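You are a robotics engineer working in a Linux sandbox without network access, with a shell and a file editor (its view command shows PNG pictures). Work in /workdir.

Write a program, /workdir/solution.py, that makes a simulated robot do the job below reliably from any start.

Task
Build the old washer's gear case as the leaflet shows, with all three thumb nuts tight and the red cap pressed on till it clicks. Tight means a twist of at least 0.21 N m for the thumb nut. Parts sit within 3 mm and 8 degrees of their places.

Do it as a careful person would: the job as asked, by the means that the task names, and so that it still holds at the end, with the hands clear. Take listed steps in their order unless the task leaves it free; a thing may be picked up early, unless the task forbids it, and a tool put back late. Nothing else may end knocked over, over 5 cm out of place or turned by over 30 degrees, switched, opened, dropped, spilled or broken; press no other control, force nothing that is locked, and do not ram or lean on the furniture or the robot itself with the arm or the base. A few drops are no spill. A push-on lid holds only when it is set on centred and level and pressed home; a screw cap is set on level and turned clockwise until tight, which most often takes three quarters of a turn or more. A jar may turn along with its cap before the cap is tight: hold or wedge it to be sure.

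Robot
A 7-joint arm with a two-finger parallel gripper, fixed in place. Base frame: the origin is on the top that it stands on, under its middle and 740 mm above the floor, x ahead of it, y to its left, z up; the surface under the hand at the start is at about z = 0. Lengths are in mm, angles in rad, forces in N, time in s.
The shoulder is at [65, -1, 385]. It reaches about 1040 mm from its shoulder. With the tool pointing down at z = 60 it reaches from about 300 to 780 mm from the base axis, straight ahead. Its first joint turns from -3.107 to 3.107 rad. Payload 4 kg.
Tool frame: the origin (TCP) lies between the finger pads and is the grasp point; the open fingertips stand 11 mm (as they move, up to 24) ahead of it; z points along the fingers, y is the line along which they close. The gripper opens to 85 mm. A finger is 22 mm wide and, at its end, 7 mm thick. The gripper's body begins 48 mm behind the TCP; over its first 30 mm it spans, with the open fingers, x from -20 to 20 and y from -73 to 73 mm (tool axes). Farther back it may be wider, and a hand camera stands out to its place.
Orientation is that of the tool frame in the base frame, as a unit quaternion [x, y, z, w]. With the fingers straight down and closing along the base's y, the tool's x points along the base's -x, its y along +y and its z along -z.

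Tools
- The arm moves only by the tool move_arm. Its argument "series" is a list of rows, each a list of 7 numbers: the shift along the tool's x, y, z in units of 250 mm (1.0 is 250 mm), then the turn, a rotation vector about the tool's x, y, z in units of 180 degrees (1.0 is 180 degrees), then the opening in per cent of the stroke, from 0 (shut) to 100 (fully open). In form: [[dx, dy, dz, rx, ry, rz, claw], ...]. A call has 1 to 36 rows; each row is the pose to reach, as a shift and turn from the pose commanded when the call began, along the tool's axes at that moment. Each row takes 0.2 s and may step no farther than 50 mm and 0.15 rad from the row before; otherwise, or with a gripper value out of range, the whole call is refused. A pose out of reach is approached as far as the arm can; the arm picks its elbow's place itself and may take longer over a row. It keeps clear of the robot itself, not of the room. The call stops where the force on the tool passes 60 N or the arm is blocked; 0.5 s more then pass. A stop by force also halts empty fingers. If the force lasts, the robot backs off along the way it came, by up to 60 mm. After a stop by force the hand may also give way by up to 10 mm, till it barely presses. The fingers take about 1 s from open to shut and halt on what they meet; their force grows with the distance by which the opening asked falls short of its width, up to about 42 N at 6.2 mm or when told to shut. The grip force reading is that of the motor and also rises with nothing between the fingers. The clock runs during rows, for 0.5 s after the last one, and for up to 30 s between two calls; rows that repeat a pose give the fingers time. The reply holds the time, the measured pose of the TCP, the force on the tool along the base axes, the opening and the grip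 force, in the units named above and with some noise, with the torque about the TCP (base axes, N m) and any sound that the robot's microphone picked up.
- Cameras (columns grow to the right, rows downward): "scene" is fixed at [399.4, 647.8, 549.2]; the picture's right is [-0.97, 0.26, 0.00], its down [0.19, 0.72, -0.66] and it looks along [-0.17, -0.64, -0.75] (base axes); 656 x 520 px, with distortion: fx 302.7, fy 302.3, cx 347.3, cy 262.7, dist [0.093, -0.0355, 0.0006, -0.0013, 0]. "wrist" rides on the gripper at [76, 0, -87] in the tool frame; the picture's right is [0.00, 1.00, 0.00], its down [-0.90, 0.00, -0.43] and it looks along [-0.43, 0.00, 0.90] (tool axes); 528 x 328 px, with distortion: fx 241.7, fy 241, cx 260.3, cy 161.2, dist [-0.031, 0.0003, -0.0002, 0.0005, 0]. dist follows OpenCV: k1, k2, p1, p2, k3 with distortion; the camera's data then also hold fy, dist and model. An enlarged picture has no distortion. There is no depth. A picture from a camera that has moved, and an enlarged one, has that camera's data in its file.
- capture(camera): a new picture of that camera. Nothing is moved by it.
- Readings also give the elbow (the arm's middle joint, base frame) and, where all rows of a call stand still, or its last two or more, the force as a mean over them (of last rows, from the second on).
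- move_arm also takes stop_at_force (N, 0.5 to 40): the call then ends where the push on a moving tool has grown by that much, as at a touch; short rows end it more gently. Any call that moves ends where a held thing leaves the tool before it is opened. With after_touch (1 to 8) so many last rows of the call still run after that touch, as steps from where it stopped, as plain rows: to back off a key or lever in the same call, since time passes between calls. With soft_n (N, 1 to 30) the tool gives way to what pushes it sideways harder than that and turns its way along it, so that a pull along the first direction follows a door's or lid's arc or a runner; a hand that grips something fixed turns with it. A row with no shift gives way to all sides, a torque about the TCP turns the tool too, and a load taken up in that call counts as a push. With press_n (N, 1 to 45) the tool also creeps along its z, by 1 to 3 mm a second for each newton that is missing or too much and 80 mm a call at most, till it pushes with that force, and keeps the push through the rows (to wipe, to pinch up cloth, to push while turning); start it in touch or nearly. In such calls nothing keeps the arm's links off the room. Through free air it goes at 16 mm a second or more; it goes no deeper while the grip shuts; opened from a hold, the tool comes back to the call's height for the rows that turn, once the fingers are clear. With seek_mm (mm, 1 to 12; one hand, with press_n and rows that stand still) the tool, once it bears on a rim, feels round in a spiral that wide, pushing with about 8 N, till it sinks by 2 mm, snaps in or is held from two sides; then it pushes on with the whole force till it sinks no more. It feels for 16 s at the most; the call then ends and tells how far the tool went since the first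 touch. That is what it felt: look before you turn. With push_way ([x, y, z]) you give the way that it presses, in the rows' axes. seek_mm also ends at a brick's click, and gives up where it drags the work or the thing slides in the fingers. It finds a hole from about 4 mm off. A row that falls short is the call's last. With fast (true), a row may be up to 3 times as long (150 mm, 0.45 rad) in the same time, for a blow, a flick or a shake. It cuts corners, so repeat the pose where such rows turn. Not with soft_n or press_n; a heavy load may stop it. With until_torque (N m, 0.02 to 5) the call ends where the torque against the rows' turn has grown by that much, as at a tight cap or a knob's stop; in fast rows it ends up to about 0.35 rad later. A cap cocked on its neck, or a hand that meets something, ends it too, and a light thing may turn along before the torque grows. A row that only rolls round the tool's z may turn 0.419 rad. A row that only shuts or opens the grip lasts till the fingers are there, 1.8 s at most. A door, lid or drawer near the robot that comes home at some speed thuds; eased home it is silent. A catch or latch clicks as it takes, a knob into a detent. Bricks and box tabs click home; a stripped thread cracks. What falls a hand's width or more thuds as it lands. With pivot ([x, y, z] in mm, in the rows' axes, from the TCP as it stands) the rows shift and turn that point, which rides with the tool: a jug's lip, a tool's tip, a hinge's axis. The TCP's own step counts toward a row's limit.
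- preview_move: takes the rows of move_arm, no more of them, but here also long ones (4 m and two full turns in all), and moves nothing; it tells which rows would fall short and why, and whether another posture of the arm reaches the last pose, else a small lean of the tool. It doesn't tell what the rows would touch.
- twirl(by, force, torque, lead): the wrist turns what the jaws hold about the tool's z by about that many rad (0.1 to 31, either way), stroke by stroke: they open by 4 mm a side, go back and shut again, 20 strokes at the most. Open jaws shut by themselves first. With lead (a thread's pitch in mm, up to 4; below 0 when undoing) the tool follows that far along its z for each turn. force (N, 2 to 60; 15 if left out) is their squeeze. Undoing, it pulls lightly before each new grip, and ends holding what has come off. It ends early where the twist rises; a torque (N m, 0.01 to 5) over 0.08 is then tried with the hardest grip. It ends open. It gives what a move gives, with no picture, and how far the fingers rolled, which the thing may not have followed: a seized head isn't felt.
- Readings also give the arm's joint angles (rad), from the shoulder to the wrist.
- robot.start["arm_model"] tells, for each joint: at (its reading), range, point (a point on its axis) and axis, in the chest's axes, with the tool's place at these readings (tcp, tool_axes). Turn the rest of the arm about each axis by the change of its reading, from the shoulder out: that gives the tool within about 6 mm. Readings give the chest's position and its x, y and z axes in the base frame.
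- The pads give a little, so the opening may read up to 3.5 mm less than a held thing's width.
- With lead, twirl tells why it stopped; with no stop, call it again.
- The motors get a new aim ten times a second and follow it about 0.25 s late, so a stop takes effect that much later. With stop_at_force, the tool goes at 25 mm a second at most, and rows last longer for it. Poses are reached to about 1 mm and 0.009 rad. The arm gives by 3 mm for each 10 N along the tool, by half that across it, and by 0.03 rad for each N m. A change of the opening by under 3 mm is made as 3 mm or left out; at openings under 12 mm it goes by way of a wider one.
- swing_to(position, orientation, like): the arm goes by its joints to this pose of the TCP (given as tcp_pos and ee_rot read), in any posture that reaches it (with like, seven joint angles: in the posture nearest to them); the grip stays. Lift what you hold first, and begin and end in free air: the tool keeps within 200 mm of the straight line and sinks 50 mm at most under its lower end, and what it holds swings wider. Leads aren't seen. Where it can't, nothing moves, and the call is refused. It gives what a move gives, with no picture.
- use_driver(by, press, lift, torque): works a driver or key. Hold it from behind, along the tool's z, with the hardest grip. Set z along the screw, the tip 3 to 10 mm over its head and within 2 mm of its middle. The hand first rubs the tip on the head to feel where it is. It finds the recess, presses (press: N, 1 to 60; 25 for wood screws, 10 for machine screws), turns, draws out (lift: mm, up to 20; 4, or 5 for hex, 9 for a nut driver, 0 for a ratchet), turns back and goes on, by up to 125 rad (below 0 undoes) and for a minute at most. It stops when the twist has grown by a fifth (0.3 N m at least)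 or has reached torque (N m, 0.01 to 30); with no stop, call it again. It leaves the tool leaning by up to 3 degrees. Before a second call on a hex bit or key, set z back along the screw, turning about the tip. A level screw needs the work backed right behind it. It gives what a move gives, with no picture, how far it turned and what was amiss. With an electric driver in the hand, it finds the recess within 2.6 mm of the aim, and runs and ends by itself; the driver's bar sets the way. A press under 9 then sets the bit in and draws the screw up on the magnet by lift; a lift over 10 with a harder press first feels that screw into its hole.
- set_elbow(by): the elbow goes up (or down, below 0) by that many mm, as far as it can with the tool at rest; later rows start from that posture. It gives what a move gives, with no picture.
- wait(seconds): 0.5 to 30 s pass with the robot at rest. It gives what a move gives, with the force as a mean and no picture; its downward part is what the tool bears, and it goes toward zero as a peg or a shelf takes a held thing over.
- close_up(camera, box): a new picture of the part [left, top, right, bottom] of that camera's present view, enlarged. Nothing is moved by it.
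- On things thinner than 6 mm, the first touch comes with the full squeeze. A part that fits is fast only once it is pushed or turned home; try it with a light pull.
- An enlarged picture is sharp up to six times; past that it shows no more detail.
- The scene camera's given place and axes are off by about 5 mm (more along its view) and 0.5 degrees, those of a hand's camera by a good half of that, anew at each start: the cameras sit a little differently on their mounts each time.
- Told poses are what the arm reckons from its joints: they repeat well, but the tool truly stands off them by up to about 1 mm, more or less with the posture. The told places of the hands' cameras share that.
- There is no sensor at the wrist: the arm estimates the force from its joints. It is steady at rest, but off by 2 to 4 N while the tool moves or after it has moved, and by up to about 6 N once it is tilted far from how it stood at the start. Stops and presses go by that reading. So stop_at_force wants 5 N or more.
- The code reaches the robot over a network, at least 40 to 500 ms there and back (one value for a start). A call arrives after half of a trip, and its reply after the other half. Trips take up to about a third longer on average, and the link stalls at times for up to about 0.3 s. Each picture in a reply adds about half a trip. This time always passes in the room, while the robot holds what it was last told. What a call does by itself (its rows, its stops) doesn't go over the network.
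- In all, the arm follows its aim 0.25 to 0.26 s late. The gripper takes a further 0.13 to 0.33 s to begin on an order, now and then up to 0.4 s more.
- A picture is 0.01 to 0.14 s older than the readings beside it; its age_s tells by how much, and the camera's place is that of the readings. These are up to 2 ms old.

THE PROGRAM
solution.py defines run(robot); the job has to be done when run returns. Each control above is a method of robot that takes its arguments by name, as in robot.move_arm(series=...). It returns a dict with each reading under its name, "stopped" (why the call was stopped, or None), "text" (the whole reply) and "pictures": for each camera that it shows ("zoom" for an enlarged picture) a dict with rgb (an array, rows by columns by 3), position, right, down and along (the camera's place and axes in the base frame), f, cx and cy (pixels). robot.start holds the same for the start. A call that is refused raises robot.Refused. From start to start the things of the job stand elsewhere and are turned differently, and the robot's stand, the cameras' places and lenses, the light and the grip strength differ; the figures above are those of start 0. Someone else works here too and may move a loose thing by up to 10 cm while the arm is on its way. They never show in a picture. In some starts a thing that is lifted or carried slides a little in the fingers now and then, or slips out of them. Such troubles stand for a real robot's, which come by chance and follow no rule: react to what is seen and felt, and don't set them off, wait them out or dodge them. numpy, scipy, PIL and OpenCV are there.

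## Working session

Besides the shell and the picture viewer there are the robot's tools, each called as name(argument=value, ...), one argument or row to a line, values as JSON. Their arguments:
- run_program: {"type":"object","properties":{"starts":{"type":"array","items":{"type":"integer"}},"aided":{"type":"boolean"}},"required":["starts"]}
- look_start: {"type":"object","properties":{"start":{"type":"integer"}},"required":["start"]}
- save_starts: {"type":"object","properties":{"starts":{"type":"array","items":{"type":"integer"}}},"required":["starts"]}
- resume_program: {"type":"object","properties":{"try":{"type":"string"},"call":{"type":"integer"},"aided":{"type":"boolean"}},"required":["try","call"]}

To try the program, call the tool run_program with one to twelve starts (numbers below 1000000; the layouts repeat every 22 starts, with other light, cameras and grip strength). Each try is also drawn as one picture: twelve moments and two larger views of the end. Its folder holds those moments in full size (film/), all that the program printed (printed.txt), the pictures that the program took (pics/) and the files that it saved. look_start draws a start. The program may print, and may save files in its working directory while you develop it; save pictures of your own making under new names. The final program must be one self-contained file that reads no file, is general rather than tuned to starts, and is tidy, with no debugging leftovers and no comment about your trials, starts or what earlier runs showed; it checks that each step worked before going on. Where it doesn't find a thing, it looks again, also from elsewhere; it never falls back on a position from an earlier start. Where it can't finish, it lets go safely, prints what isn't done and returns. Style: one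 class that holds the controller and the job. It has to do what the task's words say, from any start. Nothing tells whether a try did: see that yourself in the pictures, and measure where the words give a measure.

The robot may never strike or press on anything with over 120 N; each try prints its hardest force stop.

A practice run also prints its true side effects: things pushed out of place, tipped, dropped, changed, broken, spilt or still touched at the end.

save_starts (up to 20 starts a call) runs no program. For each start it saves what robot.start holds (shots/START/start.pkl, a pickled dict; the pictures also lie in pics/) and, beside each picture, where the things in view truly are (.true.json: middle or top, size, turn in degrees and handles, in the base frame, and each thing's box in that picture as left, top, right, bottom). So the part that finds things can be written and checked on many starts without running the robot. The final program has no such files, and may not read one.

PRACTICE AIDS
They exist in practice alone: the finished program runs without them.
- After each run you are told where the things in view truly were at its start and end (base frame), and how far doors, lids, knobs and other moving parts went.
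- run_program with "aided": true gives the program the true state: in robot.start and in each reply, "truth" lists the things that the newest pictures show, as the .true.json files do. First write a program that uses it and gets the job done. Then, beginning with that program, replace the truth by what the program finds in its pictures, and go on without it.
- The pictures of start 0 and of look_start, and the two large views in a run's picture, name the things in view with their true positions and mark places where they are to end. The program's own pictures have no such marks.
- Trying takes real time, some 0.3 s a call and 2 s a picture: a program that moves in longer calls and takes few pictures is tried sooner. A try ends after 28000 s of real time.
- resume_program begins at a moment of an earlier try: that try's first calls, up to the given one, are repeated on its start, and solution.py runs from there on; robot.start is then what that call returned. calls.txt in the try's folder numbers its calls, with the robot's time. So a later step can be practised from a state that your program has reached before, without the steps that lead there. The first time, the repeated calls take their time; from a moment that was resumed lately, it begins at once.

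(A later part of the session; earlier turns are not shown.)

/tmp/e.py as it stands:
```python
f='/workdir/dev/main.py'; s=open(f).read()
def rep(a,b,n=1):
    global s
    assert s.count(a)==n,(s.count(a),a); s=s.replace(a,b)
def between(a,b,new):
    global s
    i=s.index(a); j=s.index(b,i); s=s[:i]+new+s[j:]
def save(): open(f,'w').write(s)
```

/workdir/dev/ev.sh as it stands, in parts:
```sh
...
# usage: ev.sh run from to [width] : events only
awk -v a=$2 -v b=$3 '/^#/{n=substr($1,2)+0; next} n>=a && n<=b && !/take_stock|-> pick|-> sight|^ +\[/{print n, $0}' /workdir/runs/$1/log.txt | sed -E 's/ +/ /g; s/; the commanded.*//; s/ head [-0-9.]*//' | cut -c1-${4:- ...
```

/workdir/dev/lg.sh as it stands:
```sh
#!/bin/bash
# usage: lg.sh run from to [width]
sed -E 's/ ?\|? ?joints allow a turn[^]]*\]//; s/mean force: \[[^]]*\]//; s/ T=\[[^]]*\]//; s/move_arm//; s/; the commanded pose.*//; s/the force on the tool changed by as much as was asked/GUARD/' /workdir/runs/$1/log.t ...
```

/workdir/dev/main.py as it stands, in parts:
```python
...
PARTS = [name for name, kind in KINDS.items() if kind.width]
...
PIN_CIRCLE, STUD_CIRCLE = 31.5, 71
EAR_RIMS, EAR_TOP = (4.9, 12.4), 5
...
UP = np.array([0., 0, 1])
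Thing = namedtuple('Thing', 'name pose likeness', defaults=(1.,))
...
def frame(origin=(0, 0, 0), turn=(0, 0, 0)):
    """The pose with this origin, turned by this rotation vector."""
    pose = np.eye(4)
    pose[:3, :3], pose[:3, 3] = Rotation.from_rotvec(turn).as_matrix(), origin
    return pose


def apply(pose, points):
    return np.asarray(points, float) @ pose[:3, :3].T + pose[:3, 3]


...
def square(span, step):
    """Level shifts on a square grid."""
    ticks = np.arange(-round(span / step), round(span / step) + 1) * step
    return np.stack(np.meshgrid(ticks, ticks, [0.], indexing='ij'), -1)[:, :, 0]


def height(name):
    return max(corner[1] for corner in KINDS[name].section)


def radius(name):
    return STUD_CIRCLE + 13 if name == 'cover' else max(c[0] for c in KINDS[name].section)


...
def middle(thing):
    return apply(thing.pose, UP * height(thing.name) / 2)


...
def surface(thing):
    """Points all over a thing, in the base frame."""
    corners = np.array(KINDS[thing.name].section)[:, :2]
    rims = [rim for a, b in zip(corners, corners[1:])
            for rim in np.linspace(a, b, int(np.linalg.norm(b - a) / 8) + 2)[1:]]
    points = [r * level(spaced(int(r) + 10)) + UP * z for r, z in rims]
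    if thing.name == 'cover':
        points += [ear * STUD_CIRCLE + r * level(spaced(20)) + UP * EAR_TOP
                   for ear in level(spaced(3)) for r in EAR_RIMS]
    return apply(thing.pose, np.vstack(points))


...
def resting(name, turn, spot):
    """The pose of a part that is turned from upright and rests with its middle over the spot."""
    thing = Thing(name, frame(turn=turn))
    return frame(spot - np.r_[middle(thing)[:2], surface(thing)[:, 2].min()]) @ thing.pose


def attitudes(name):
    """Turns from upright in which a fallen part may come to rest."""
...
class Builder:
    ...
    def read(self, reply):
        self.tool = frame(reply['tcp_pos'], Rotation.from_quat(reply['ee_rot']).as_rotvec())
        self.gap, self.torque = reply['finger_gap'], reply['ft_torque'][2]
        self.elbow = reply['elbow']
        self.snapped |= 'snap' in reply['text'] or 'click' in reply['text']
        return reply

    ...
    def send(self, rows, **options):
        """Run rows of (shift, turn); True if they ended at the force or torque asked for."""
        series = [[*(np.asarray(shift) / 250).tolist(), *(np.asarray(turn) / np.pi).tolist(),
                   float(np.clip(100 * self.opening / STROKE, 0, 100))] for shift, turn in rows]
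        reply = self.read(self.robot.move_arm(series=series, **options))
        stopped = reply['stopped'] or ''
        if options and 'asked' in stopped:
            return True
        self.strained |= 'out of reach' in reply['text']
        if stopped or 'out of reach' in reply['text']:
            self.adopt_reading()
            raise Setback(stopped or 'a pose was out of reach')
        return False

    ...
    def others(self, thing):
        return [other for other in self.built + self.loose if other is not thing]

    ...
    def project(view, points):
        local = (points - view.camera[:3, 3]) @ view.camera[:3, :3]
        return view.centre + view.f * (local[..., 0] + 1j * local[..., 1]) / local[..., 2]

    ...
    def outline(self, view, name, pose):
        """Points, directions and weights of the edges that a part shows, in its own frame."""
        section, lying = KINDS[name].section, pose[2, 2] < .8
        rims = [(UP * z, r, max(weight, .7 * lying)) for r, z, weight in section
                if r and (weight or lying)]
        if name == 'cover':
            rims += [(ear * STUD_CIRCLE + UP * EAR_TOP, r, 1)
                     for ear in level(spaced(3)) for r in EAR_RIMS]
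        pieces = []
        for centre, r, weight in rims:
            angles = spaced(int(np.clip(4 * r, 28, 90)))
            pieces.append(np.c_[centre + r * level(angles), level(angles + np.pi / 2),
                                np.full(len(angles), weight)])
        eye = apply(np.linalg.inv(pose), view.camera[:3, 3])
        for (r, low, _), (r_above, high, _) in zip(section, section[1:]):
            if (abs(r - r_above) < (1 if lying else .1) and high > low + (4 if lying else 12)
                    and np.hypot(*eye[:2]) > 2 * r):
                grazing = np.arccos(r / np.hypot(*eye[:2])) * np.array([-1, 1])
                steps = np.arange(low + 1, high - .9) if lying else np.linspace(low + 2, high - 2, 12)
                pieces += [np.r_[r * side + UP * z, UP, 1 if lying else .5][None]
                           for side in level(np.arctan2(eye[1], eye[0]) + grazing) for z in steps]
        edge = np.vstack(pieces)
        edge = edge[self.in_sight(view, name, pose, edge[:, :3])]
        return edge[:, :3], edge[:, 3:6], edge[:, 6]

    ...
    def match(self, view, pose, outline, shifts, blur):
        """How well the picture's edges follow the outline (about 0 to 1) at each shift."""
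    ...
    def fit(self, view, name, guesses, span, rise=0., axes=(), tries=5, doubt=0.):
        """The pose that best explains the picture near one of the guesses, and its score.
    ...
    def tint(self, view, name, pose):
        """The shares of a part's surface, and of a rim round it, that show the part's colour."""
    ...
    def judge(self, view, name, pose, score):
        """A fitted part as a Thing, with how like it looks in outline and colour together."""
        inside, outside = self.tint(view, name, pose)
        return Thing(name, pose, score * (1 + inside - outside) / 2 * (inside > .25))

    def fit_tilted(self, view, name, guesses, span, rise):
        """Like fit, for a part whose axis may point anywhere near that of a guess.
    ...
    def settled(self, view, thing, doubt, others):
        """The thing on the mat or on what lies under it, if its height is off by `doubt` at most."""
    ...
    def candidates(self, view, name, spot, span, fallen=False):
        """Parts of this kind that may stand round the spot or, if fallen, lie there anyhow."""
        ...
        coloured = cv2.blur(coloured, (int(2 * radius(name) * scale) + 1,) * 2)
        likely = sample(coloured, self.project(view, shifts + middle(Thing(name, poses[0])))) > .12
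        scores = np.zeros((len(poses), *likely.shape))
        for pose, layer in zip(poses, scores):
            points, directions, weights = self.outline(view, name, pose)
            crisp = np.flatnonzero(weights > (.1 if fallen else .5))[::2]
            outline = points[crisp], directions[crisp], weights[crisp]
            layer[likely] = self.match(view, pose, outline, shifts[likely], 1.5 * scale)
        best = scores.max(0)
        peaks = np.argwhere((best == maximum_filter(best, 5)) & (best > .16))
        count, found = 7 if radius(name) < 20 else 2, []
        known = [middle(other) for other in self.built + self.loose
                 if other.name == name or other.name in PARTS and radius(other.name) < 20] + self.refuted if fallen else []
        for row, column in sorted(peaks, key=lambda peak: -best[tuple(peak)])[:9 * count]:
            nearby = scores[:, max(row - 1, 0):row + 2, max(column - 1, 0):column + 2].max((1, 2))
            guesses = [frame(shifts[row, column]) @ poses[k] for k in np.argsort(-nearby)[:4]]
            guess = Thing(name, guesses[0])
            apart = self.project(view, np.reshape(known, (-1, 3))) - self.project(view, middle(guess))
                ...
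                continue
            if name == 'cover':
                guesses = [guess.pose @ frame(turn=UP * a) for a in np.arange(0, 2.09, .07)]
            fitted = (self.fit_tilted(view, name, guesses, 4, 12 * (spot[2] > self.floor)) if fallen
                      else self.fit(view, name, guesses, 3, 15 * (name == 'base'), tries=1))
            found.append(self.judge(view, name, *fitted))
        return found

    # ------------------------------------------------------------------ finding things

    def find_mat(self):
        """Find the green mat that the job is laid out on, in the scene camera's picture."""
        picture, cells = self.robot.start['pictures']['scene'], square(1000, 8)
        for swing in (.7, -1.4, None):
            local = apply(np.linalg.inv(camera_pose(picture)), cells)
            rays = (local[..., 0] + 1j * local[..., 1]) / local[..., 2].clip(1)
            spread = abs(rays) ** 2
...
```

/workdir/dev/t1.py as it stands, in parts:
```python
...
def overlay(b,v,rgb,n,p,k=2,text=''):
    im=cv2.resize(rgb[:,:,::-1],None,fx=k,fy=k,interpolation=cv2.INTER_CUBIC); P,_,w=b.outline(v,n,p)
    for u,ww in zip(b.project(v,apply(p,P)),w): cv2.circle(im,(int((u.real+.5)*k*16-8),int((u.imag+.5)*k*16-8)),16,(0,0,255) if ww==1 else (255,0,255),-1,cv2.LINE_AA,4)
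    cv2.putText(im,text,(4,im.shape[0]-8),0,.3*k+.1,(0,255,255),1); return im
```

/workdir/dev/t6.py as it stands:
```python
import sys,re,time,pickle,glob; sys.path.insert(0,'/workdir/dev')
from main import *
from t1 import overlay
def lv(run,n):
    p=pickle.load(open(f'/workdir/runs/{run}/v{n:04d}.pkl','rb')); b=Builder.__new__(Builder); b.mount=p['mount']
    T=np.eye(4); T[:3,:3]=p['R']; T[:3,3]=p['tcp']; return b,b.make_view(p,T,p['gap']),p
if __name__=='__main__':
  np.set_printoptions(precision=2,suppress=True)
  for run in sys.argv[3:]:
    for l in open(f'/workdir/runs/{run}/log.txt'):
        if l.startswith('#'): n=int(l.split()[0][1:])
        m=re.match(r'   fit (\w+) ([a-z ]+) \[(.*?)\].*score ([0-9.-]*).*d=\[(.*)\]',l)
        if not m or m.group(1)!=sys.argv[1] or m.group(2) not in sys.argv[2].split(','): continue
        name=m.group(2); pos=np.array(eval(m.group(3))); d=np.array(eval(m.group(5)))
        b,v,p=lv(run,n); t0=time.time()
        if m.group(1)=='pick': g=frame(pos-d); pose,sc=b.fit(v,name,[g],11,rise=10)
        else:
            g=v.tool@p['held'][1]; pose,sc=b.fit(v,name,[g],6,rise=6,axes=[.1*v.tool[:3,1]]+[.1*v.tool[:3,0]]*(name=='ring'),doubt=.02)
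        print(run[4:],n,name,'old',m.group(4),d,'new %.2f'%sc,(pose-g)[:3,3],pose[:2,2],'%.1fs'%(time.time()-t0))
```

```bash
cd /workdir && cat dev/x_nut.py | head -60; grep -n "== install 17" runs/020_start14/log.txt runs/020_start16/log.txt; awk '/== install 16/,/== install 17/' runs/020_start14/log.txt | tail -130 | sed -E 's/ ?\|? ?joints allow a turn[^]]*\]//; s/move_arm//; s/ r=[0-9]+//; s/; the commanded.*//' | grep -E "roll|->|grip<screw" | awk '{print}' | sed -E 's/ F=\[[^]]*\]//' | cut -c1-190 | tail -90
```

```text
def _truth(self):
    r = self.robot.capture(camera='wrist')
    t = r['truth']; t = t['things'] if isinstance(t, dict) else t
    return [(x['name'][:5], x['centre'], x['yaw'], x['tilt']) for x in t if x['name'] in ('thumb nut', 'gear case cover', 'gear case base')]
_screw0 = Builder.screw
def _screw(self, *a, **k):
    out = _screw0(self, *a, **k); _log('XX', _r(a[0].pose[:2, 3], 0), _r(a[1:3], 2), out, _truth(self)); return out
Builder.screw = _screw
def _drops(self, number):
    rng = np.random.default_rng(number)
    base, post, *pegs = self.built
    stage = number % 3
    if stage:
        self.install('bearing', over(post, 0), post)
        bushes = [self.install('bush', over(pin, 0), pin) for pin in pegs[:2 + stage // 2]]
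        if stage == 2:
            for bush in bushes[:2]: self.install('planet', over(bush, 10), bush)
    names = ['sun', 'bush', 'planet', 'cap', 'bearing', 'nut', 'seal', 'planet', 'nut', 'pulley', 'cover', 'ring']
    spots = [(260, 460), (330, 470), (400, 460), (250, 260), (440, 260), (560, 370), (90, 400), (700, 380), (160, 410), (130, 250), (160, 320), (600, 300)]
    on_base = rng.choice(10, 2, replace=False).tolist() + [10 + number % 2]
    for k, name in enumerate(names):
        try:
            self.regroup(); self.tried = []
            thing = min((t for t in self.loose if t.name == name and t.pose[2, 2] == 1 and t.likeness != .999), key=lambda t: np.linalg.norm(middle(t) - middle(base)))
            keep, COUNTS[name] = COUNTS[name], 0
            try: self.pick(name)
            finally: COUNTS[name] = keep
            spot = np.array(spots[k], float) if k not in on_base else base.pose[:2, 3] + rng.uniform(-55, 55, 2)
            lean = rng.uniform(.5, 1.) * (radius(name) < 20) + .1
            stance = np.r_[spot, 0, self.front + rng.uniform(-1, 1), lean]
            self.travel(stance); self.rise_to(self.goal[2] + 10); self.grip(self.gap + 14); self.held = None
            self.robot.wait(seconds=1.5)
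            self.withdraw()
            v = self.overview(np.r_[spot, 0] + np.r_[rng.uniform(-60, 60, 2), 0])
            r = self.robot.capture(camera='wrist'); t = r['truth']; t = t['things'] if isinstance(t, dict) else t
            word = {'cap': 'shaft cap', 'cover': 'case cover', 'ring': 'ring gear', 'sun': 'sun'}.get(name, name)
            known = [middle(x) for x in self.loose + self.built + _S.dropped if x.name == name]
            t = [x for x in t if word in x['name'] and all(np.linalg.norm(x['centre'] - m) > 7 for m in known)]
            if not t: _log('DD', name, 'not in truth', v.n); continue
            t = min(t, key=lambda x: np.linalg.norm(x['centre'][:2] - spot)); c = np.array(t['centre'])
            ghost = Thing(name, frame(c - UP * height(name) / 2)); self.opening = 50
            self.travel(np.r_[c[:2], max(c[2] + 60, 0), self.front, 0])
            w = self.look(c, max(radius(name), height(name) / 2) + 14)
            _log('DD', dict(name=name, centre=c.tolist(), tilt=t['tilt'], far=v.n, near=w.n, base=k in on_base))
            _pk.dump(dict(name=name, centre=c, tilt=t['tilt'], far=v.n, near=w.n, built=[tuple(x) for x in self.built], loose=[tuple(x) for x in self.loose + _S.dropped], floor=self.floor, mat=self.mat, mat_size=self.mat_size), open(f'drop{k:02d}.pk', 'wb'))
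            _S.dropped.append(ghost); self.built.append(ghost._replace(name='post' if radius(name) < 20 else 'stud')) if c[2] > 30 else None
        except (Setback, ValueError) as e: _log('DD setback', name, e)
def _build(self):
    number = int(_os.getcwd().split('start')[-1]); _S.dropped = []
    self.survey()
    if number > 4: return _drops(self, number)
    base, post, *pegs = self.built
    ring = self.install('ring', over(base, PLATE), None, 48)
    cover = self.install('cover', over(ring, height('ring')), None, 90)
    self.fasten([self.install('nut', over(stud, height('ring') + EAR_TOP), stud) for stud in pegs[4:]])
Builder.build = _build
runs/020_start14/log.txt:1059:== install 17 seal at call 770 t=1293 real=3671
runs/020_start16/log.txt:1018:== install 17 seal at call 755 t=1214 real=3561
#656 t=1148 [1] grip<screw  p=[351.0, 274.8, 93.0] T=[0.15, -0.01, 0.0] gap=28.1 gf=39.7 j7=0.85 
#657 t=1150 [7] roll<screw {'until_torque': 0.525} p=[351.1, 275.0, 92.8] T=[0.05, -0.21, -0.11] gap=27.2 gf=39.9 j7=0.28 stopped in row 3: the torque grew by the amount asked
#658 t=1151 [1] grip<screw  p=[351.1, 275.0, 92.7] T=[0.15, -0.06, 0.06] gap=37.2 gf=0.1 j7=0.29 
  -> screw None
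  -> tighten False
  -> feel 0.044962669229491325
#666 t=1163 [1] grip<screw  p=[412.6, 380.8, 114.7] T=[0.31, -0.17, -0.03] gap=37.2 gf=0.1 j7=0.54 
#667 t=1164 [2] roll<screw  p=[412.2, 380.9, 114.8] T=[0.33, -0.13, -0.01] gap=37.2 gf=0.0 j7=1.02 
#668 t=1165 [1] roll<twist  p=[412.2, 380.9, 114.6] T=[0.12, -0.04, -0.02] gap=37.2 gf=0.1 j7=0.98 
#669 t=1166 [1] roll<twist  p=[412.2, 380.9, 114.6] T=[0.23, -0.18, 0.04] gap=37.2 gf=0.0 j7=0.94 
#670 t=1167 [1] roll<twist  p=[412.4, 380.6, 114.3] T=[0.22, -0.19, 0.05] gap=37.2 gf=0.1 j7=0.90 
#671 t=1168 [1] roll<twist  p=[412.3, 381.2, 114.4] T=[0.1, -0.15, 0.0] gap=37.2 gf=0.0 j7=0.86 
#672 t=1169 [1] roll<twist  p=[412.1, 381.1, 114.9] T=[0.26, -0.29, -0.05] gap=37.2 gf=0.1 j7=0.83 
#673 t=1170 [1] roll<twist  p=[412.3, 380.6, 114.2] T=[0.26, -0.27, -0.05] gap=37.2 gf=0.0 j7=0.79 
#674 t=1171 [1] roll<twist  p=[412.3, 380.6, 114.1] T=[0.3, -0.2, -0.08] gap=37.2 gf=0.0 j7=0.75 
#675 t=1172 [1] roll<twist  p=[412.5, 380.4, 114.0] T=[0.25, -0.15, -0.06] gap=37.2 gf=0.1 j7=0.71 
#676 t=1173 [1] roll<twist  p=[412.4, 381.2, 114.9] T=[0.19, -0.39, -0.05] gap=37.2 gf=0.1 j7=0.67 
#677 t=1174 [1] roll<twist  p=[412.2, 381.1, 114.7] T=[0.2, -0.3, -0.07] gap=37.2 gf=0.1 j7=0.63 
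#679 t=1177 [1] grip<screw  p=[413.0, 380.9, 92.6] T=[0.09, 0.07, 0.02] gap=27.6 gf=39.3 j7=1.00 
#680 t=1182 [7] roll<screw {'until_torque': 0.525} p=[412.9, 381.1, 92.0] T=[0.11, -0.09, 0.28] gap=28.1 gf=40.1 j7=-1.04 
#681 t=1183 [1] roll<twist  p=[412.4, 381.4, 92.0] T=[0.25, -0.26, 0.24] gap=28.1 gf=39.1 j7=-1.08 
#682 t=1184 [1] roll<twist  p=[412.9, 381.1, 92.0] T=[0.21, -0.11, 0.18] gap=28.1 gf=39.9 j7=-1.11 
#683 t=1184 [1] roll<twist  p=[412.8, 381.3, 92.0] T=[0.25, 0.02, 0.11] gap=27.6 gf=39.2 j7=-1.16 
#684 t=1186 [1] roll<twist  p=[413.1, 381.0, 92.0] T=[0.29, 0.01, -0.02] gap=27.6 gf=40.0 j7=-1.19 
#685 t=1186 [1] roll<twist  p=[412.7, 381.3, 92.0] T=[0.26, -0.14, 0.16] gap=27.2 gf=40.1 j7=-1.23 
#686 t=1187 [1] roll<twist  p=[412.8, 381.3, 92.0] T=[0.3, -0.09, 0.29] gap=26.8 gf=39.9 j7=-1.26 
#687 t=1188 [1] roll<twist  p=[412.8, 381.2, 92.0] T=[0.24, -0.18, 0.5] gap=27.2 gf=40.1 j7=-1.30 
#688 t=1190 [1] grip<screw  p=[412.3, 380.1, 92.6] T=[0.3, -0.05, -0.01] gap=37.2 gf=0.1 j7=-1.32 
  -> screw 0.23757142857142857
  -> feel -0.25503733077050583
  -> tighten True
  -> feel 0.044962669229491325
#704 t=1214 [1] grip<screw  p=[290.1, 381.1, 114.1] T=[0.22, -0.23, -0.24] gap=37.2 gf=0.0 j7=0.33 
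#705 t=1216 [3] roll<screw  p=[289.8, 380.9, 114.4] T=[0.04, 0.11, 0.04] gap=37.2 gf=0.2 j7=0.92 
#706 t=1216 [1] roll<twist  p=[289.8, 381.0, 114.3] T=[0.16, 0.04, -0.01] gap=37.2 gf=0.1 j7=0.88 
#707 t=1218 [1] roll<twist  p=[289.8, 381.0, 114.2] T=[0.21, -0.02, -0.07] gap=37.2 gf=0.0 j7=0.84 
#708 t=1218 [1] roll<twist  p=[289.8, 380.9, 114.1] T=[0.26, -0.1, -0.02] gap=37.2 gf=0.0 j7=0.81 
#709 t=1219 [1] roll<twist  p=[289.8, 381.7, 115.0] T=[0.32, -0.14, -0.14] gap=37.2 gf=0.0 j7=0.77 
#710 t=1220 [1] roll<twist  p=[289.4, 381.6, 114.7] T=[0.24, -0.13, -0.11] gap=37.2 gf=0.1 j7=0.73 
#711 t=1221 [1] roll<twist  p=[289.7, 381.5, 114.7] T=[0.07, -0.06, -0.08] gap=37.2 gf=0.1 j7=0.70 
#712 t=1222 [1] roll<twist  p=[289.4, 381.5, 114.5] T=[0.15, -0.14, -0.07] gap=37.2 gf=0.1 j7=0.66 
#713 t=1223 [1] roll<twist  p=[289.7, 381.3, 114.5] T=[0.16, -0.16, -0.07] gap=37.2 gf=0.0 j7=0.63 
#714 t=1224 [1] roll<twist  p=[289.8, 381.2, 114.3] T=[0.1, -0.05, -0.06] gap=37.2 gf=0.0 j7=0.59 
#715 t=1225 [1] roll<twist  p=[289.6, 381.3, 114.3] T=[0.08, -0.08, -0.05] gap=37.2 gf=0.1 j7=0.55 
#717 t=1228 [1] grip<screw  p=[290.0, 381.6, 93.0] T=[-0.01, -0.03, 0.06] gap=27.2 gf=39.6 j7=0.89 
#718 t=1230 [7] roll<screw {'until_torque': 0.525} p=[290.2, 381.4, 92.9] T=[0.1, -0.05, 0.0] gap=27.6 gf=39.6 j7=0.75 stopped in row 2: the torque grew by the amount asked
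#719 t=1230 [1] roll<twist  p=[289.9, 381.8, 92.8] T=[0.06, -0.07, 0.57] gap=27.6 gf=39.5 j7=0.73 
#720 t=1231 [1] roll<twist  p=[289.6, 382.4, 92.6] T=[0.03, -0.06, 0.43] gap=27.6 gf=40.1 j7=0.70 
#721 t=1232 [1] roll<twist  p=[289.6, 382.5, 92.6] T=[0.18, -0.42, 0.36] gap=28.1 gf=39.9 j7=0.67 
#722 t=1233 [1] roll<twist  p=[289.9, 382.0, 92.6] T=[0.19, -0.17, 0.27] gap=28.1 gf=40.0 j7=0.63 
#723 t=1234 [1] roll<twist  p=[290.0, 382.1, 92.5] T=[0.13, -0.16, 0.25] gap=28.1 gf=40.2 j7=0.59 
#724 t=1235 [1] roll<twist  p=[289.9, 382.3, 92.5] T=[0.08, -0.04, 0.2] gap=28.1 gf=39.6 j7=0.56 
#725 t=1236 [1] roll<twist  p=[289.9, 382.3, 92.5] T=[0.13, -0.21, 0.15] gap=27.6 gf=39.0 j7=0.52 
#726 t=1238 [1] grip<screw  p=[289.9, 382.3, 92.4] T=[0.15, -0.26, 0.0] gap=37.6 gf=0.2 j7=0.52 
  -> screw 0.38657142857142857
  -> feel -0.15503733077051152
  -> tighten True
  -> feel 0.14496266922948564
#741 t=1258 [1] grip<screw  p=[351.0, 274.5, 114.3] T=[0.27, -0.12, -0.17] gap=37.6 gf=0.2 j7=0.51 
#742 t=1259 [2] roll<screw  p=[351.4, 274.9, 114.6] T=[0.05, -0.01, -0.02] gap=37.6 gf=0.1 j7=1.06 
#743 t=1260 [1] roll<twist  p=[351.3, 274.8, 114.3] T=[0.12, -0.13, 0.0] gap=37.6 gf=0.0 j7=1.03 
#744 t=1261 [1] roll<twist  p=[351.3, 274.7, 115.4] T=[0.13, -0.14, -0.07] gap=37.6 gf=0.0 j7=0.99 
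#745 t=1262 [1] roll<twist  p=[351.1, 274.8, 114.9] T=[0.08, -0.16, 0.01] gap=37.6 gf=0.0 j7=0.96 
#746 t=1263 [1] roll<twist  p=[351.2, 274.7, 114.7] T=[0.12, -0.08, 0.04] gap=37.6 gf=0.1 j7=0.92 
#747 t=1264 [1] roll<twist  p=[351.0, 275.1, 114.8] T=[0.22, -0.11, -0.05] gap=37.6 gf=0.1 j7=0.89 
#748 t=1265 [1] roll<twist  p=[351.1, 274.9, 114.6] T=[0.16, -0.1, 0.04] gap=37.6 gf=0.1 j7=0.85 
#749 t=1266 [1] roll<twist  p=[351.0, 274.8, 114.5] T=[0.17, -0.07, 0.01] gap=37.6 gf=0.1 j7=0.82 
#750 t=1267 [1] roll<twist  p=[351.1, 274.5, 115.3] T=[0.23, -0.14, -0.03] gap=37.6 gf=0.0 j7=0.78 
#751 t=1268 [1] roll<twist  p=[350.5, 275.5, 114.7] T=[0.25, -0.07, -0.01] gap=37.6 gf=0.0 j7=0.75 
#752 t=1269 [1] roll<twist  p=[350.8, 274.7, 114.6] T=[0.18, -0.11, -0.06] gap=37.6 gf=0.1 j7=0.72 
#754 t=1272 [1] grip<screw  p=[350.4, 274.8, 93.1] T=[0.03, -0.26, 0.0] gap=27.6 gf=40.1 j7=1.03 
#755 t=1274 [8] roll<screw {'until_torque': 0.525} p=[350.6, 275.1, 92.7] T=[0.22, -0.2, -0.23] gap=27.6 gf=39.2 j7=0.19 stopped in row 5: the torque grew by the amount asked
#756 t=1275 [1] roll<twist  p=[350.6, 275.1, 92.7] T=[0.37, 0.04, 0.41] gap=27.6 gf=40.0 j7=0.17 
#757 t=1276 [1] roll<twist  p=[350.8, 275.3, 92.7] T=[-0.01, -0.26, 0.32] gap=28.1 gf=39.3 j7=0.14 
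#758 t=1277 [1] roll<twist  p=[350.7, 275.1, 92.6] T=[-0.13, -0.19, 0.22] gap=28.1 gf=39.7 j7=0.11 
#759 t=1278 [1] roll<twist  p=[350.7, 275.1, 92.6] T=[-0.16, -0.28, 0.17] gap=28.1 gf=40.4 j7=0.08 
#760 t=1279 [1] roll<twist  p=[350.9, 275.2, 92.5] T=[0.3, -0.13, 0.1] gap=28.1 gf=39.7 j7=0.04 
#761 t=1280 [1] roll<twist  p=[350.8, 275.1, 92.5] T=[0.05, -0.37, 0.16] gap=27.6 gf=40.0 j7=0.01 
#762 t=1281 [1] roll<twist  p=[350.8, 275.1, 92.5] T=[0.18, -0.15, 0.15] gap=27.6 gf=39.8 j7=-0.02 
#763 t=1282 [1] grip<screw  p=[350.9, 275.1, 92.5] T=[0.13, -0.23, 0.06] gap=37.2 gf=0.0 j7=-0.02 
  -> screw 0.23057142857142857
  -> feel -0.0550373307705172
  -> tighten True
```

```bash
cd /workdir && grep -h "measure_base" runs/*/log.txt | grep -e "->" | awk '{printf "%d,%d ", substr($3,2), $4}' | tr ' ' '\n' | sort | uniq -c; grep -h "no longer where" runs/*/printed.txt | sort | uniq -c; grep -l -i "crack" runs/*/log.txt; grep -h -o "heard: [a-z, ]*" runs/0{15,17,20}*/log.txt | sort | uniq -c
```

```text
      2 0,0
      1 349,343
      5 349,344
      3 349,345
     18 350,344
     11 350,345
     12 bearing: it is no longer where it was
     25 bush: it is no longer where it was
      7 cap: it is no longer where it was
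      1 cover: it is no longer where it was
     36 nut: it is no longer where it was
     17 planet: it is no longer where it was
     12 sun: it is no longer where it was
      8 heard: snap
      1 heard: snap 
     23 heard: thud
      5 heard: thud 
      1 heard: thud, thud
      1 heard: thud, thud, thud
```

```bash
cd /workdir && dev/lg.sh 020_start14 84 112 200; dev/lg.sh 020_start1 58 76 200
```

```text
   fit height_on bush [319.11, 344.45, 21.22] axis [-0.004, 0.004] head 0.0 score 0.86 tint [0.87, 0.0] d=[0.1, -0.1, 0.0]
  -> height_on 0.036562319398420584
== install 4 bush at call 84 t=138 real=231
#85 t=142 r=2 [12] travel<locate  p=[595.0, 414.8, 128.0] F=[-1.0, -1.3, 0.3] gap=26.0 gf=0.1 j7=0.88 
   fit recognise bush [595.14, 413.61, 6.28] axis [0.0, 0.0] head 0.0 score 0.81 tint [0.99, 0.0] d=[0.0, -0.3, -0.9]
  -> locate bush 595,414,7 0.72 => bush 595,414,7 0.81
#87 t=144 r=1 [3] travel<pick  p=[595.5, 413.6, 128.9] F=[-1.2, -0.9, 0.4] gap=22.8 gf=0.0 j7=0.88 
#88 t=148 r=3 [16] pick<_pick {'stop_at_force': 10} p=[594.5, 414.5, 49.2] F=[-1.5, -0.3, 0.6] gap=22.8 gf=0.0 j7=0.88 
#89 t=150 r=4 [1] grip<pick  p=[595.1, 414.8, 49.5] F=[-1.2, -0.4, 0.8] gap=14.0 gf=40.3 j7=0.88 
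  -> pick None
#90 t=151 r=5 [13] travel<sight  p=[577.7, 407.2, 148.3] F=[0.3, 0.1, -0.1] gap=0.0 gf=32.2 j7=0.88 stopped in row 4: the held thing left the tool
  !! sight: Setback stopped in row 4: the held thing left the tool
  !! put_on: Setback stopped in row 4: the held thing left the tool
#91 t=154 r=3 [11] travel<height_on  p=[349.8, 313.4, 128.4] F=[-0.1, -0.4, 0.1] gap=0.0 gf=32.1 j7=0.67 
   fit height_on bush [350.07, 310.3, 12.82] axis [0.005, -0.022] head 0.0 score 0.15 tint [0.0, 0.0] d=[-0.3, -2.7, -8.4]
   fit height_on bush [350.27, 310.18, 12.67] axis [-0.0, -0.021] head -0.0 score 0.15 tint [0.0, 0.0] d=[-0.1, -2.8, -8.5]
#93 t=158 r=3 [10] travel<height_on  p=[350.1, 313.4, 128.2] F=[-0.4, -0.1, -0.6] gap=0.0 gf=32.0 j7=-0.01 
   fit height_on bush [348.43, 311.42, 12.72] axis [-0.024, -0.012] head -0.0 score 0.15 tint [0.0, 0.0] d=[-2.0, -1.6, -8.5]
   fit height_on bush [344.65, 311.29, 11.06] axis [0.061, -0.021] head 0.1 score 0.15 tint [0.0, 0.0] d=[-5.7, -1.7, -10.1]
  -> height_on None
#95 t=164 r=4 [11] travel<overview  p=[578.1, 426.7, 291.9] F=[-0.6, 0.3, -0.4] gap=85.2 gf=0.1 j7=0.87 
  -> take_stock bearing 527,470,7 0.75; bush 650,414,7 0.74; bush 594,415,7 0.71; cap 490,264,7 0.71; cover 160,314,7 0.53; nut 585,471,7 0.81; nut 635,471,7 0.81; nut 685,471,7 0.64; planet 29,464,7 
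  -> search None
#97 t=167 r=2 [6] travel<locate  p=[594.0, 414.4, 128.2] F=[-0.5, -0.3, -0.5] gap=26.4 gf=0.1 j7=0.91 
   fit recognise bush [594.25, 414.68, 6.49] axis [0.0, 0.0] head 0.0 score 0.81 tint [0.99, 0.0] d=[0.3, -0.1, -0.7]
  -> locate bush 594,415,7 0.71 => bush 594,415,7 0.81
#99 t=170 r=2 [7] travel<pick  p=[594.1, 415.0, 127.9] F=[0.1, 0.2, 0.4] gap=23.6 gf=0.0 j7=0.43 
#100 t=174 r=3 [16] pick<_pick {'stop_at_force': 10} p=[594.3, 415.0, 49.7] F=[-0.5, 0.3, -0.8] gap=23.6 gf=0.0 j7=0.43 
#101 t=176 r=4 [1] grip<pick  p=[594.1, 415.9, 50.4] F=[-0.8, 0.4, -0.4] gap=14.0 gf=39.5 j7=0.43 
  -> pick None
#102 t=179 r=6 [13] travel<sight  p=[350.4, 308.6, 136.8] F=[0.0, -0.7, -0.1] gap=14.0 gf=40.7 j7=0.71 
   fit measure_held bush [350.51, 307.66, 93.51] axis [0.004, 0.003] head 29.9 score 0.77 tint [0.96, 0.13] d=[0.3, -0.3, -0.1]
   fit sight pin tip [350.26, 312.59, 50.18] axis [0.0, 0.0] head 0.0 score 0.59 tint [0.94, 1.0] d=[-0.1, -0.4, 0.0]
  -> sight None
#104 t=180 r=2 [1] start_on<put_on  p=[349.9, 313.8, 138.0] F=[-0.7, -0.8, -0.1] gap=14.0 gf=39.7 j7=0.70 
#105 t=183 r=3 [7] start_on<put_on {'stop_at_force': 10} p=[350.3, 313.0, 106.6] F=[-1.5, 0.0, -0.3] gap=14.0 gf=39.9 j7=0.69 
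#106 t=184 r=1 [1] start_on<put_on  p=[350.4, 313.3, 101.2] F=[-0.7, -0.5, -0.3] gap=14.0 gf=39.5 j7=0.69 
#107 t=185 r=4 [3] start_on<put_on  p=[350.3, 313.5, 95.4] F=[-0.5, -0.4, -0.3] gap=14.0 gf=40.3 j7=0.69 
  -> start_on True
#108 t=188 r=10 [9] slide_down<put_on {'stop_at_force': 12} p=[350.4, 313.7, 64.8] F=[-3.6, -1.2, 6.9] gap=14.0 gf=39.5 j7=0.69 
  -> slide_down True
#109 t=188 r=5 [1] release<let_go  p=[350.3, 313.6, 64.8] F=[-1.9, 0.0, 3.6] gap=14.0 gf=39.8 j7=0.68 
#110 t=190 r=5 [1] grip<release  p=[350.4, 313.6, 63.5] F=[-1.4, 0.4, 0.3] gap=20.0 gf=0.0 j7=0.68 
#111 t=191 r=1 [2] let_go<put_on  p=[350.2, 313.7, 128.8] F=[-1.3, -0.8, -0.3] gap=20.0 gf=0.2 j7=0.71 
  -> put_on None
#112 t=192 r=1 [3] travel<height_on  p=[351.1, 312.9, 128.9] F=[-0.7, -0.5, -0.6] gap=20.0 gf=0.1 j7=0.72 
   fit height_on bearing [350.17, 345.55, 21.65] axis [0.004, -0.001] head 0.0 score 0.70 tint [0.81, 0.0] d=[0.1, 0.8, 0.1]
  -> height_on 0.06484879374773556
== install 2 bush at call 58 t=89 real=144
#59 t=93 r=3 [14] travel<locate  p=[485.7, 415.0, 127.6] F=[0.7, 1.2, 0.2] gap=26.4 gf=0.0 j7=0.79 
   fit recognise bush [485.55, 414.65, 7.24] axis [0.0, 0.0] head 0.0 score 0.87 tint [0.85, 0.0] d=[0.2, -0.2, -0.3]
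  -> locate bush 485,415,8 0.76 => bush 486,415,8 0.80
#61 t=94 r=1 [3] travel<pick  p=[485.9, 414.6, 128.6] F=[0.3, 0.7, -0.1] gap=23.7 gf=0.0 j7=0.80 
#62 t=98 r=4 [16] pick<_pick {'stop_at_force': 10} p=[485.5, 415.0, 50.1] F=[1.2, 0.4, 1.6] gap=23.7 gf=0.0 j7=0.79 
#63 t=100 r=1 [1] grip<pick  p=[485.4, 414.9, 50.1] F=[1.3, 0.5, 1.6] gap=0.0 gf=25.3 j7=0.79 
  !! pick: Setback the fingers did not close on it
#64 t=101 r=1 [2] withdraw<regroup  p=[485.2, 414.8, 127.6] F=[0.9, 1.8, -0.5] gap=0.0 gf=26.0 j7=0.79 
#65 t=102 r=1 [3] travel<locate  p=[485.1, 414.8, 128.6] F=[1.4, 1.6, -0.3] gap=26.0 gf=0.1 j7=0.79 
   fit recognise bush [495.92, 430.04, 32.88] axis [0.0, 0.0] head 0.0 score 0.03 tint [0.0, 0.0] d=[10.4, 15.2, 25.3]
   fit recognise bush [476.8, 413.03, -1.31] axis [0.0, 0.0] head 0.0 score 0.03 tint [0.0, 0.0] d=[-8.8, -1.8, -8.9]
  -> locate bush 486,415,8 0.80 => None
  !! pick: Setback it is no longer where it was
#68 t=108 r=2 [6] travel<overview  p=[485.1, 435.1, 292.7] F=[0.5, 0.3, -0.3] gap=85.2 gf=0.0 j7=0.77 
  -> take_stock bearing 529,471,8 0.77; bush 541,415,8 0.78; bush 650,415,8 0.77; bush 596,415,8 0.75; bush 452,474,8 0.69; cap 490,264,8 0.72; cover 160,315,8 0.52; nut 635,472,8 0.84; nut 685,472,8 
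  -> search None
#70 t=112 r=3 [7] travel<locate  p=[451.5, 473.9, 129.3] F=[1.7, -0.8, -0.3] gap=26.4 gf=0.1 j7=0.68 
   fit recognise bush [451.99, 474.0, 7.34] axis [0.0, 0.0] head 0.0 score 0.88 tint [0.91, 0.0] d=[0.4, -0.0, -0.2]
  -> locate bush 452,474,8 0.69 => bush 452,474,8 0.84
#72 t=114 r=1 [3] travel<pick  p=[451.5, 474.0, 129.8] F=[2.0, -0.5, -0.1] gap=23.7 gf=0.1 j7=0.68 
#73 t=117 r=3 [16] pick<_pick {'stop_at_force': 10} p=[452.2, 474.3, 50.0] F=[0.0, 0.9, 0.3] gap=23.7 gf=0.1 j7=0.69 
#74 t=118 r=3 [1] grip<pick  p=[452.2, 474.4, 49.8] F=[-0.3, 1.0, 0.3] gap=14.0 gf=32.3 j7=0.69 
  -> pick None
#75 t=120 r=3 [2] withdraw<_pick  p=[451.7, 473.6, 100.2] F=[-0.5, -0.7, -3.4] gap=14.0 gf=31.8 j7=0.69 
#76 t=128 r=10 [21] travel<_pick  p=[93.5, 319.8, 137.0] F=[1.5, 0.5, -0.9] gap=14.0 gf=31.9 j7=0.17 
```

```bash
cd /workdir && grep -H "REFUSED" runs/*/log.txt | cut -c1-260 | head; grep -l Traceback runs/*/log.txt; awk 'length>100{print FILENAME": "FNR": "length}' dev/main.py; python -m pyflakes dev/main.py 2>&1 | head
```

```text
runs/019_start0/log.txt:REFUSED swing_to it found no way there; nothing moved {'position': [351.99993896484375, 431.9999542236328, 280.0], 'like': [1.292, 0.34, -0.103, 1.696, 0.037, 1.107, 1.733], 'orientation': [0.7071067811865477, 0.7071067811865475, 4.3297
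runs/013_start0/log.txt
runs/013_start1/log.txt
dev/main.py: 205: 102
dev/main.py: 451: 101
dev/main.py: 544: 102
dev/main.py: 567: 102
dev/main.py: 587: 103
dev/main.py: 601: 101
dev/main.py: 627: 103
dev/main.py: 689: 101
dev/main.py: 696: 102
dev/main.py: 716: 123
dev/main.py: 721: 102
dev/main.py: 947: 103
dev/main.py: 966: 101
dev/main.py: 990: 101
dev/main.py: 1033: 101
dev/main.py: 1049: 106
dev/main.py: 1180: 101
dev/main.py: 1305: 101
python3.13: No module named pyflakes
```

```bash
cd /workdir && cat > dev/t13.py <<'E'
# fallen candidates in a live view: python t13.py run view state name x y [z span]
import sys; sys.path.insert(0,'/workdir/dev')
from t6 import *
np.set_printoptions(precision=2,suppress=True,linewidth=200)
def unplain(x):
    if isinstance(x,tuple) and x and isinstance(x[0],str) and x[0]=='#T': return Thing(*x[1:])
    if isinstance(x,list): return [unplain(y) for y in x]
    return x
def load(run,n,st):
    b,v,p=lv(run,n); _,_,state=pickle.load(open(f'/workdir/runs/{run}/state{st:02d}.pk','rb'))
    b.__dict__.update({k:unplain(x) for k,x in state.items()}); b.refuted=[]; return b,v,p
CASES=[('020_start8',250,5,'nut',(259,370,22)),('020_start1',114,3,'planet',(322,350,38)),('020_start4',81,2,'bush',(372,322,31)),('019_start0',133,4,'sun',None)]
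if __name__=='__main__':
  for run,n,st,name,c in CASES:
    try: b,v,p=load(run,n,st)
    except Exception as e: print(run,e); continue
    spot=np.r_[p['tcp'][0],p['tcp'][1]-20,b.floor]
    if name=='sun': b.loose=[t for t in b.loose if t.name!='sun']
    t0=time.time(); found=b.candidates(v,name,spot,171,fallen=True)
    for z in (25,58): found+=b.candidates(v,name,b.built[0].pose[:3,3]+UP*z,85,fallen=True)
    found=[b.settled(v,t,20,b.others(None)) for t in found if t.likeness>.2]
    found=sorted(filter(b.has_room,filter(None,found)),key=lambda t:-t.likeness)
    print(run,name,c,f'{time.time()-t0:.0f}s',' | '.join(f'{t.likeness:.2f} {middle(t).round()} {t.pose[2,2]:.1f}' for t in found[:5]))
E
grep "DD sun" runs/019_start0/log.txt; python dev/t13.py
```

```text
DD sun mat [186.0, 381.0, 92.0] [([209.0, 378.0, 21.0], 94)]
020_start8 nut (259, 370, 22) 15s 0.51 [165. 253.  19.] 1.0 | 0.31 [377. 406.  89.] 0.2 | 0.31 [312. 325. 111.] 0.4 | 0.30 [400. 364.  70.] -0.3 | 0.29 [324. 300.  68.] 0.4
020_start1 planet (322, 350, 38) 12s 0.41 [325. 363.  48.] -0.3 | 0.35 [341. 430.  73.] -0.2 | 0.34 [174. 327.  41.] -1.0 | 0.29 [188. 287.  28.] -0.8 | 0.27 [323. 371.  62.] -0.8
020_start4 bush (372, 322, 31) 4s 0.37 [373. 326.  38.] -0.8 | 0.36 [373. 326.  38.] -0.8 | 0.31 [372. 321.  38.] -0.9 | 0.30 [385. 333.  63.] 0.0 | 0.25 [374. 313.  34.] 0.2
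019_start0 sun None 32s 0.27 [348. 350. 118.] 0.8 | 0.27 [360. 339.  98.] 0.8 | 0.27 [343. 347. 119.] 0.8 | 0.26 [359. 320.  82.] 0.8 | 0.25 [336. 327. 106.] 0.7
```

```bash
cd /workdir && cp dev/main.py dev/main_v4.py && cat dev/t11.py | head -40 && python - <<'E'
exec(open('/tmp/e.py').read())
between("        best = scores.max(0)\n        peaks = np.argwhere((best ==", "    # ------------------------------------------------------------------ finding things", '''        best, count, leads = scores.max(0), 7 if radius(name) < 20 else 2, []
        peaks = np.argwhere((best == maximum_filter(best, 5)) & (best > .16))
        known = self.project(view, self.look_alikes(name))
        for row, column in sorted(peaks, key=lambda peak: -best[tuple(peak)])[:12 * count]:
            nearby = scores[:, max(row - 1, 0):row + 2, max(column - 1, 0):column + 2].max((1, 2))
            guesses = [frame(shifts[row, column]) @ poses[k] for k in np.argsort(-nearby)[:4]]
            guess = self.judge(view, name, guesses[0], best[row, column])
            is_known = (abs(known - self.project(view, middle(guess))) < 8 * scale).any()
            if guess.likeness and not (fallen and is_known):
                leads.append((guess.likeness, guesses))
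        found = []
        for _, guesses in sorted(leads, key=lambda lead: -lead[0])[:count]:
            if name == 'cover':
                guesses = [guesses[0] @ frame(turn=UP * a) for a in np.arange(0, 2.09, .07)]
            if fallen:
                fitted = self.fit_tilted(view, name, guesses, 4, 12 * (spot[2] > self.floor))
            else:
                fitted = self.fit(view, name, guesses, 3, 15 * (name == 'base'), tries=1)
            found.append(self.judge(view, name, *fitted))
        return found

    def look_alikes(self, name):
        """The places of known things that might be taken for a fallen part of this kind."""
        places = list(self.refuted)
        for thing in self.built + self.loose:
            if thing.name == name or thing.name in PARTS and radius(thing.name) < 20:
                places.append(middle(thing))
            elif thing.name == 'cover':
                places.extend(apply(thing.pose, ears()))
        return np.reshape(places, (-1, 3))

''')
rep('''def height(name):
''','''def ears():
    """The middles of the cover's three ears, in its own frame."""
    return STUD_CIRCLE * level(spaced(3)) + UP * EAR_TOP


def height(name):
''')
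rep('''        points += [ear * STUD_CIRCLE + r * level(spaced(20)) + UP * EAR_TOP
                   for ear in level(spaced(3)) for r in EAR_RIMS]
''','''        points += [ear + r * level(spaced(20)) for ear in ears() for r in EAR_RIMS]
''')
rep('''            rims += [(ear * STUD_CIRCLE + UP * EAR_TOP, r, 1)
                     for ear in level(spaced(3)) for r in EAR_RIMS]
''','''            rims += [(ear, r, 1) for ear in ears() for r in EAR_RIMS]
''')
save()
E
python dev/t13.py
```

```text
# upright stock test on stored surveys
import sys; sys.path.insert(0,'/workdir/dev')
from t6 import *
from t1 import TR
good={n:[] for n in TR if n!='base'}; bad={n:[] for n in good}; t0=time.time()
for run in [r.split('/')[-1] for r in sorted(glob.glob('/workdir/runs/01[567]_start*'))]:
    if run[:3]=='016' or run in('017_start0','017_start1','017_start2','017_start6'): continue
    vs=sorted(int(f[-8:-4]) for f in glob.glob(f'/workdir/runs/{run}/v*.pkl'))
    mount=lv(run,vs[9])[2]['mount']; seen={n:{} for n in good}
    for n_ in vs[:3]:
        b,v,p=lv(run,n_); v.camera=v.told@mount; spot=np.r_[p['tcp'][0],p['tcp'][1]-20,7.5]
        for n in good:
            for t in b.candidates(v,n,spot,175):
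                ds=[np.linalg.norm(t.pose[:2,3]-q) for q in TR[n]]; d=min(ds)
                if d<7: seen[n][np.argmin(ds)]=max(seen[n].get(np.argmin(ds),0),t.likeness)
                elif d>radius(n)+8 and not any(np.linalg.norm(t.pose[:2,3]-q)<radius(m)+10 for m in TR for q in TR[m]): bad[n].append((round(float(t.likeness),2),run,*t.pose[:2,3].round().astype(int).tolist()))
    for n in good: good[n]+=[(round(float(seen[n].get(k,0)),2),run[4:],k) for k in range(len(TR[n]))]
print(time.time()-t0)
for n in good: print(n,sorted(good[n])[:3],'med',np.median([g[0] for g in good[n]]),'\n     BAD',sorted(bad[n])[::-1][:3])
020_start8 nut (259, 370, 22) 15s 0.36 [302. 330. 110.] -0.3 | 0.33 [394. 307.  44.] 0.5 | 0.31 [377. 406.  89.] 0.2 | 0.31 [312. 325. 111.] 0.4 | 0.30 [380. 296.  44.] 0.5
020_start1 planet (322, 350, 38) 12s 0.41 [325. 363.  48.] -0.3 | 0.35 [341. 430.  73.] -0.2 | 0.32 [326. 417.  39.] 0.2 | 0.31 [282. 348.  59.] 0.2 | 0.29 [284. 340.  59.] 0.2
020_start4 bush (372, 322, 31) 4s 0.37 [373. 326.  38.] -0.8 | 0.36 [373. 326.  38.] -0.8 | 0.31 [372. 321.  38.] -0.9 | 0.30 [385. 333.  63.] 0.0 | 0.25 [374. 313.  34.] 0.2
019_start0 sun None 33s 0.27 [348. 350. 118.] 0.8 | 0.27 [360. 339.  98.] 0.8 | 0.27 [343. 347. 119.] 0.8 | 0.26 [359. 320.  82.] 0.8 | 0.25 [336. 327. 106.] 0.7
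```

```bash
cd /workdir && cat > /tmp/d.py <<'E'
import sys; sys.path.insert(0,'/workdir/dev')
from t13 import *
b,v,p=load('020_start8',250,5); name='nut'; c=np.array([259,370,b.floor])
f=b.candidates(v,name,c,10,fallen=True)
for t in f: print(t.likeness, middle(t), t.pose[:3,2], b.tint(v,name,t.pose))
poses=[resting(name,turn,c) for turn in attitudes(name)]
scale=v.f/np.linalg.norm(c-v.camera[:3,3]); print(scale)
r=[]
for q in poses:
    P,D,W=b.outline(v,name,q); k=np.flatnonzero(W>.1)[::2]; sh=square(7.5,2.5).reshape(-1,3); s=b.match(v,q,(P[k],D[k],W[k]),sh,1.5*scale); r.append((s.max(),q[:3,2].round(2).tolist(),sh[s.argmax()].tolist(),b.tint(v,name,frame(sh[s.argmax()])@q),frame(sh[s.argmax()])@q))
r.sort(key=lambda x:-x[0])
for x in r[:5]: print(x[:4])
im=overlay(b,v,p['rgb'],name,(f[0].pose if f else r[0][4]),4,'')
u=4*b.project(v,c+UP*14); x,y=int(u.real),int(u.imag)
raw=cv2.resize(p['rgb'][:,:,::-1],None,fx=4,fy=4,interpolation=cv2.INTER_CUBIC)
cv2.imwrite('/tmp/a.png',cv2.resize(np.hstack([im[y-120:y+120,x-120:x+120],raw[y-120:y+120,x-120:x+120]]),None,fx=2,fy=2))
E
python /tmp/d.py
```

```text
0.22950144018028196 [257.9  368.22  18.34] [-0.01  0.23 -0.97] (np.float64(0.6136794296177968), np.float64(0.23076923076923078))
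0.23721033365723118 [263.27 374.39  18.52] [-0.38 -0.06  0.92] (np.float64(0.760892958189146), np.float64(0.4230769230769231))
1.0316949293129063
(np.float64(0.4173408919677774), [0.2, 0.2, -0.96], [0.0, 0.0, 0.0], (np.float64(0.621576046473784), np.float64(0.3076923076923077)))
(np.float64(0.40776826039002423), [0.0, -0.71, -0.7], [0.0, 2.5, 0.0], (np.float64(0.581730243910357), np.float64(0.23076923076923078)))
(np.float64(0.39445197917114755), [-0.51, -0.12, 0.85], [5.0, 5.0, 0.0], (np.float64(0.777794642829513), np.float64(0.39285714285714285)))
(np.float64(0.3942460975993791), [0.53, 0.49, 0.7], [-2.5, 0.0, 0.0], (np.float64(0.7068594626967263), np.float64(0.25)))
(np.float64(0.39245539876104013), [-0.21, -0.21, 0.96], [2.5, 5.0, 0.0], (np.float64(0.6248510077429289), np.float64(0.38461538461538464)))
```

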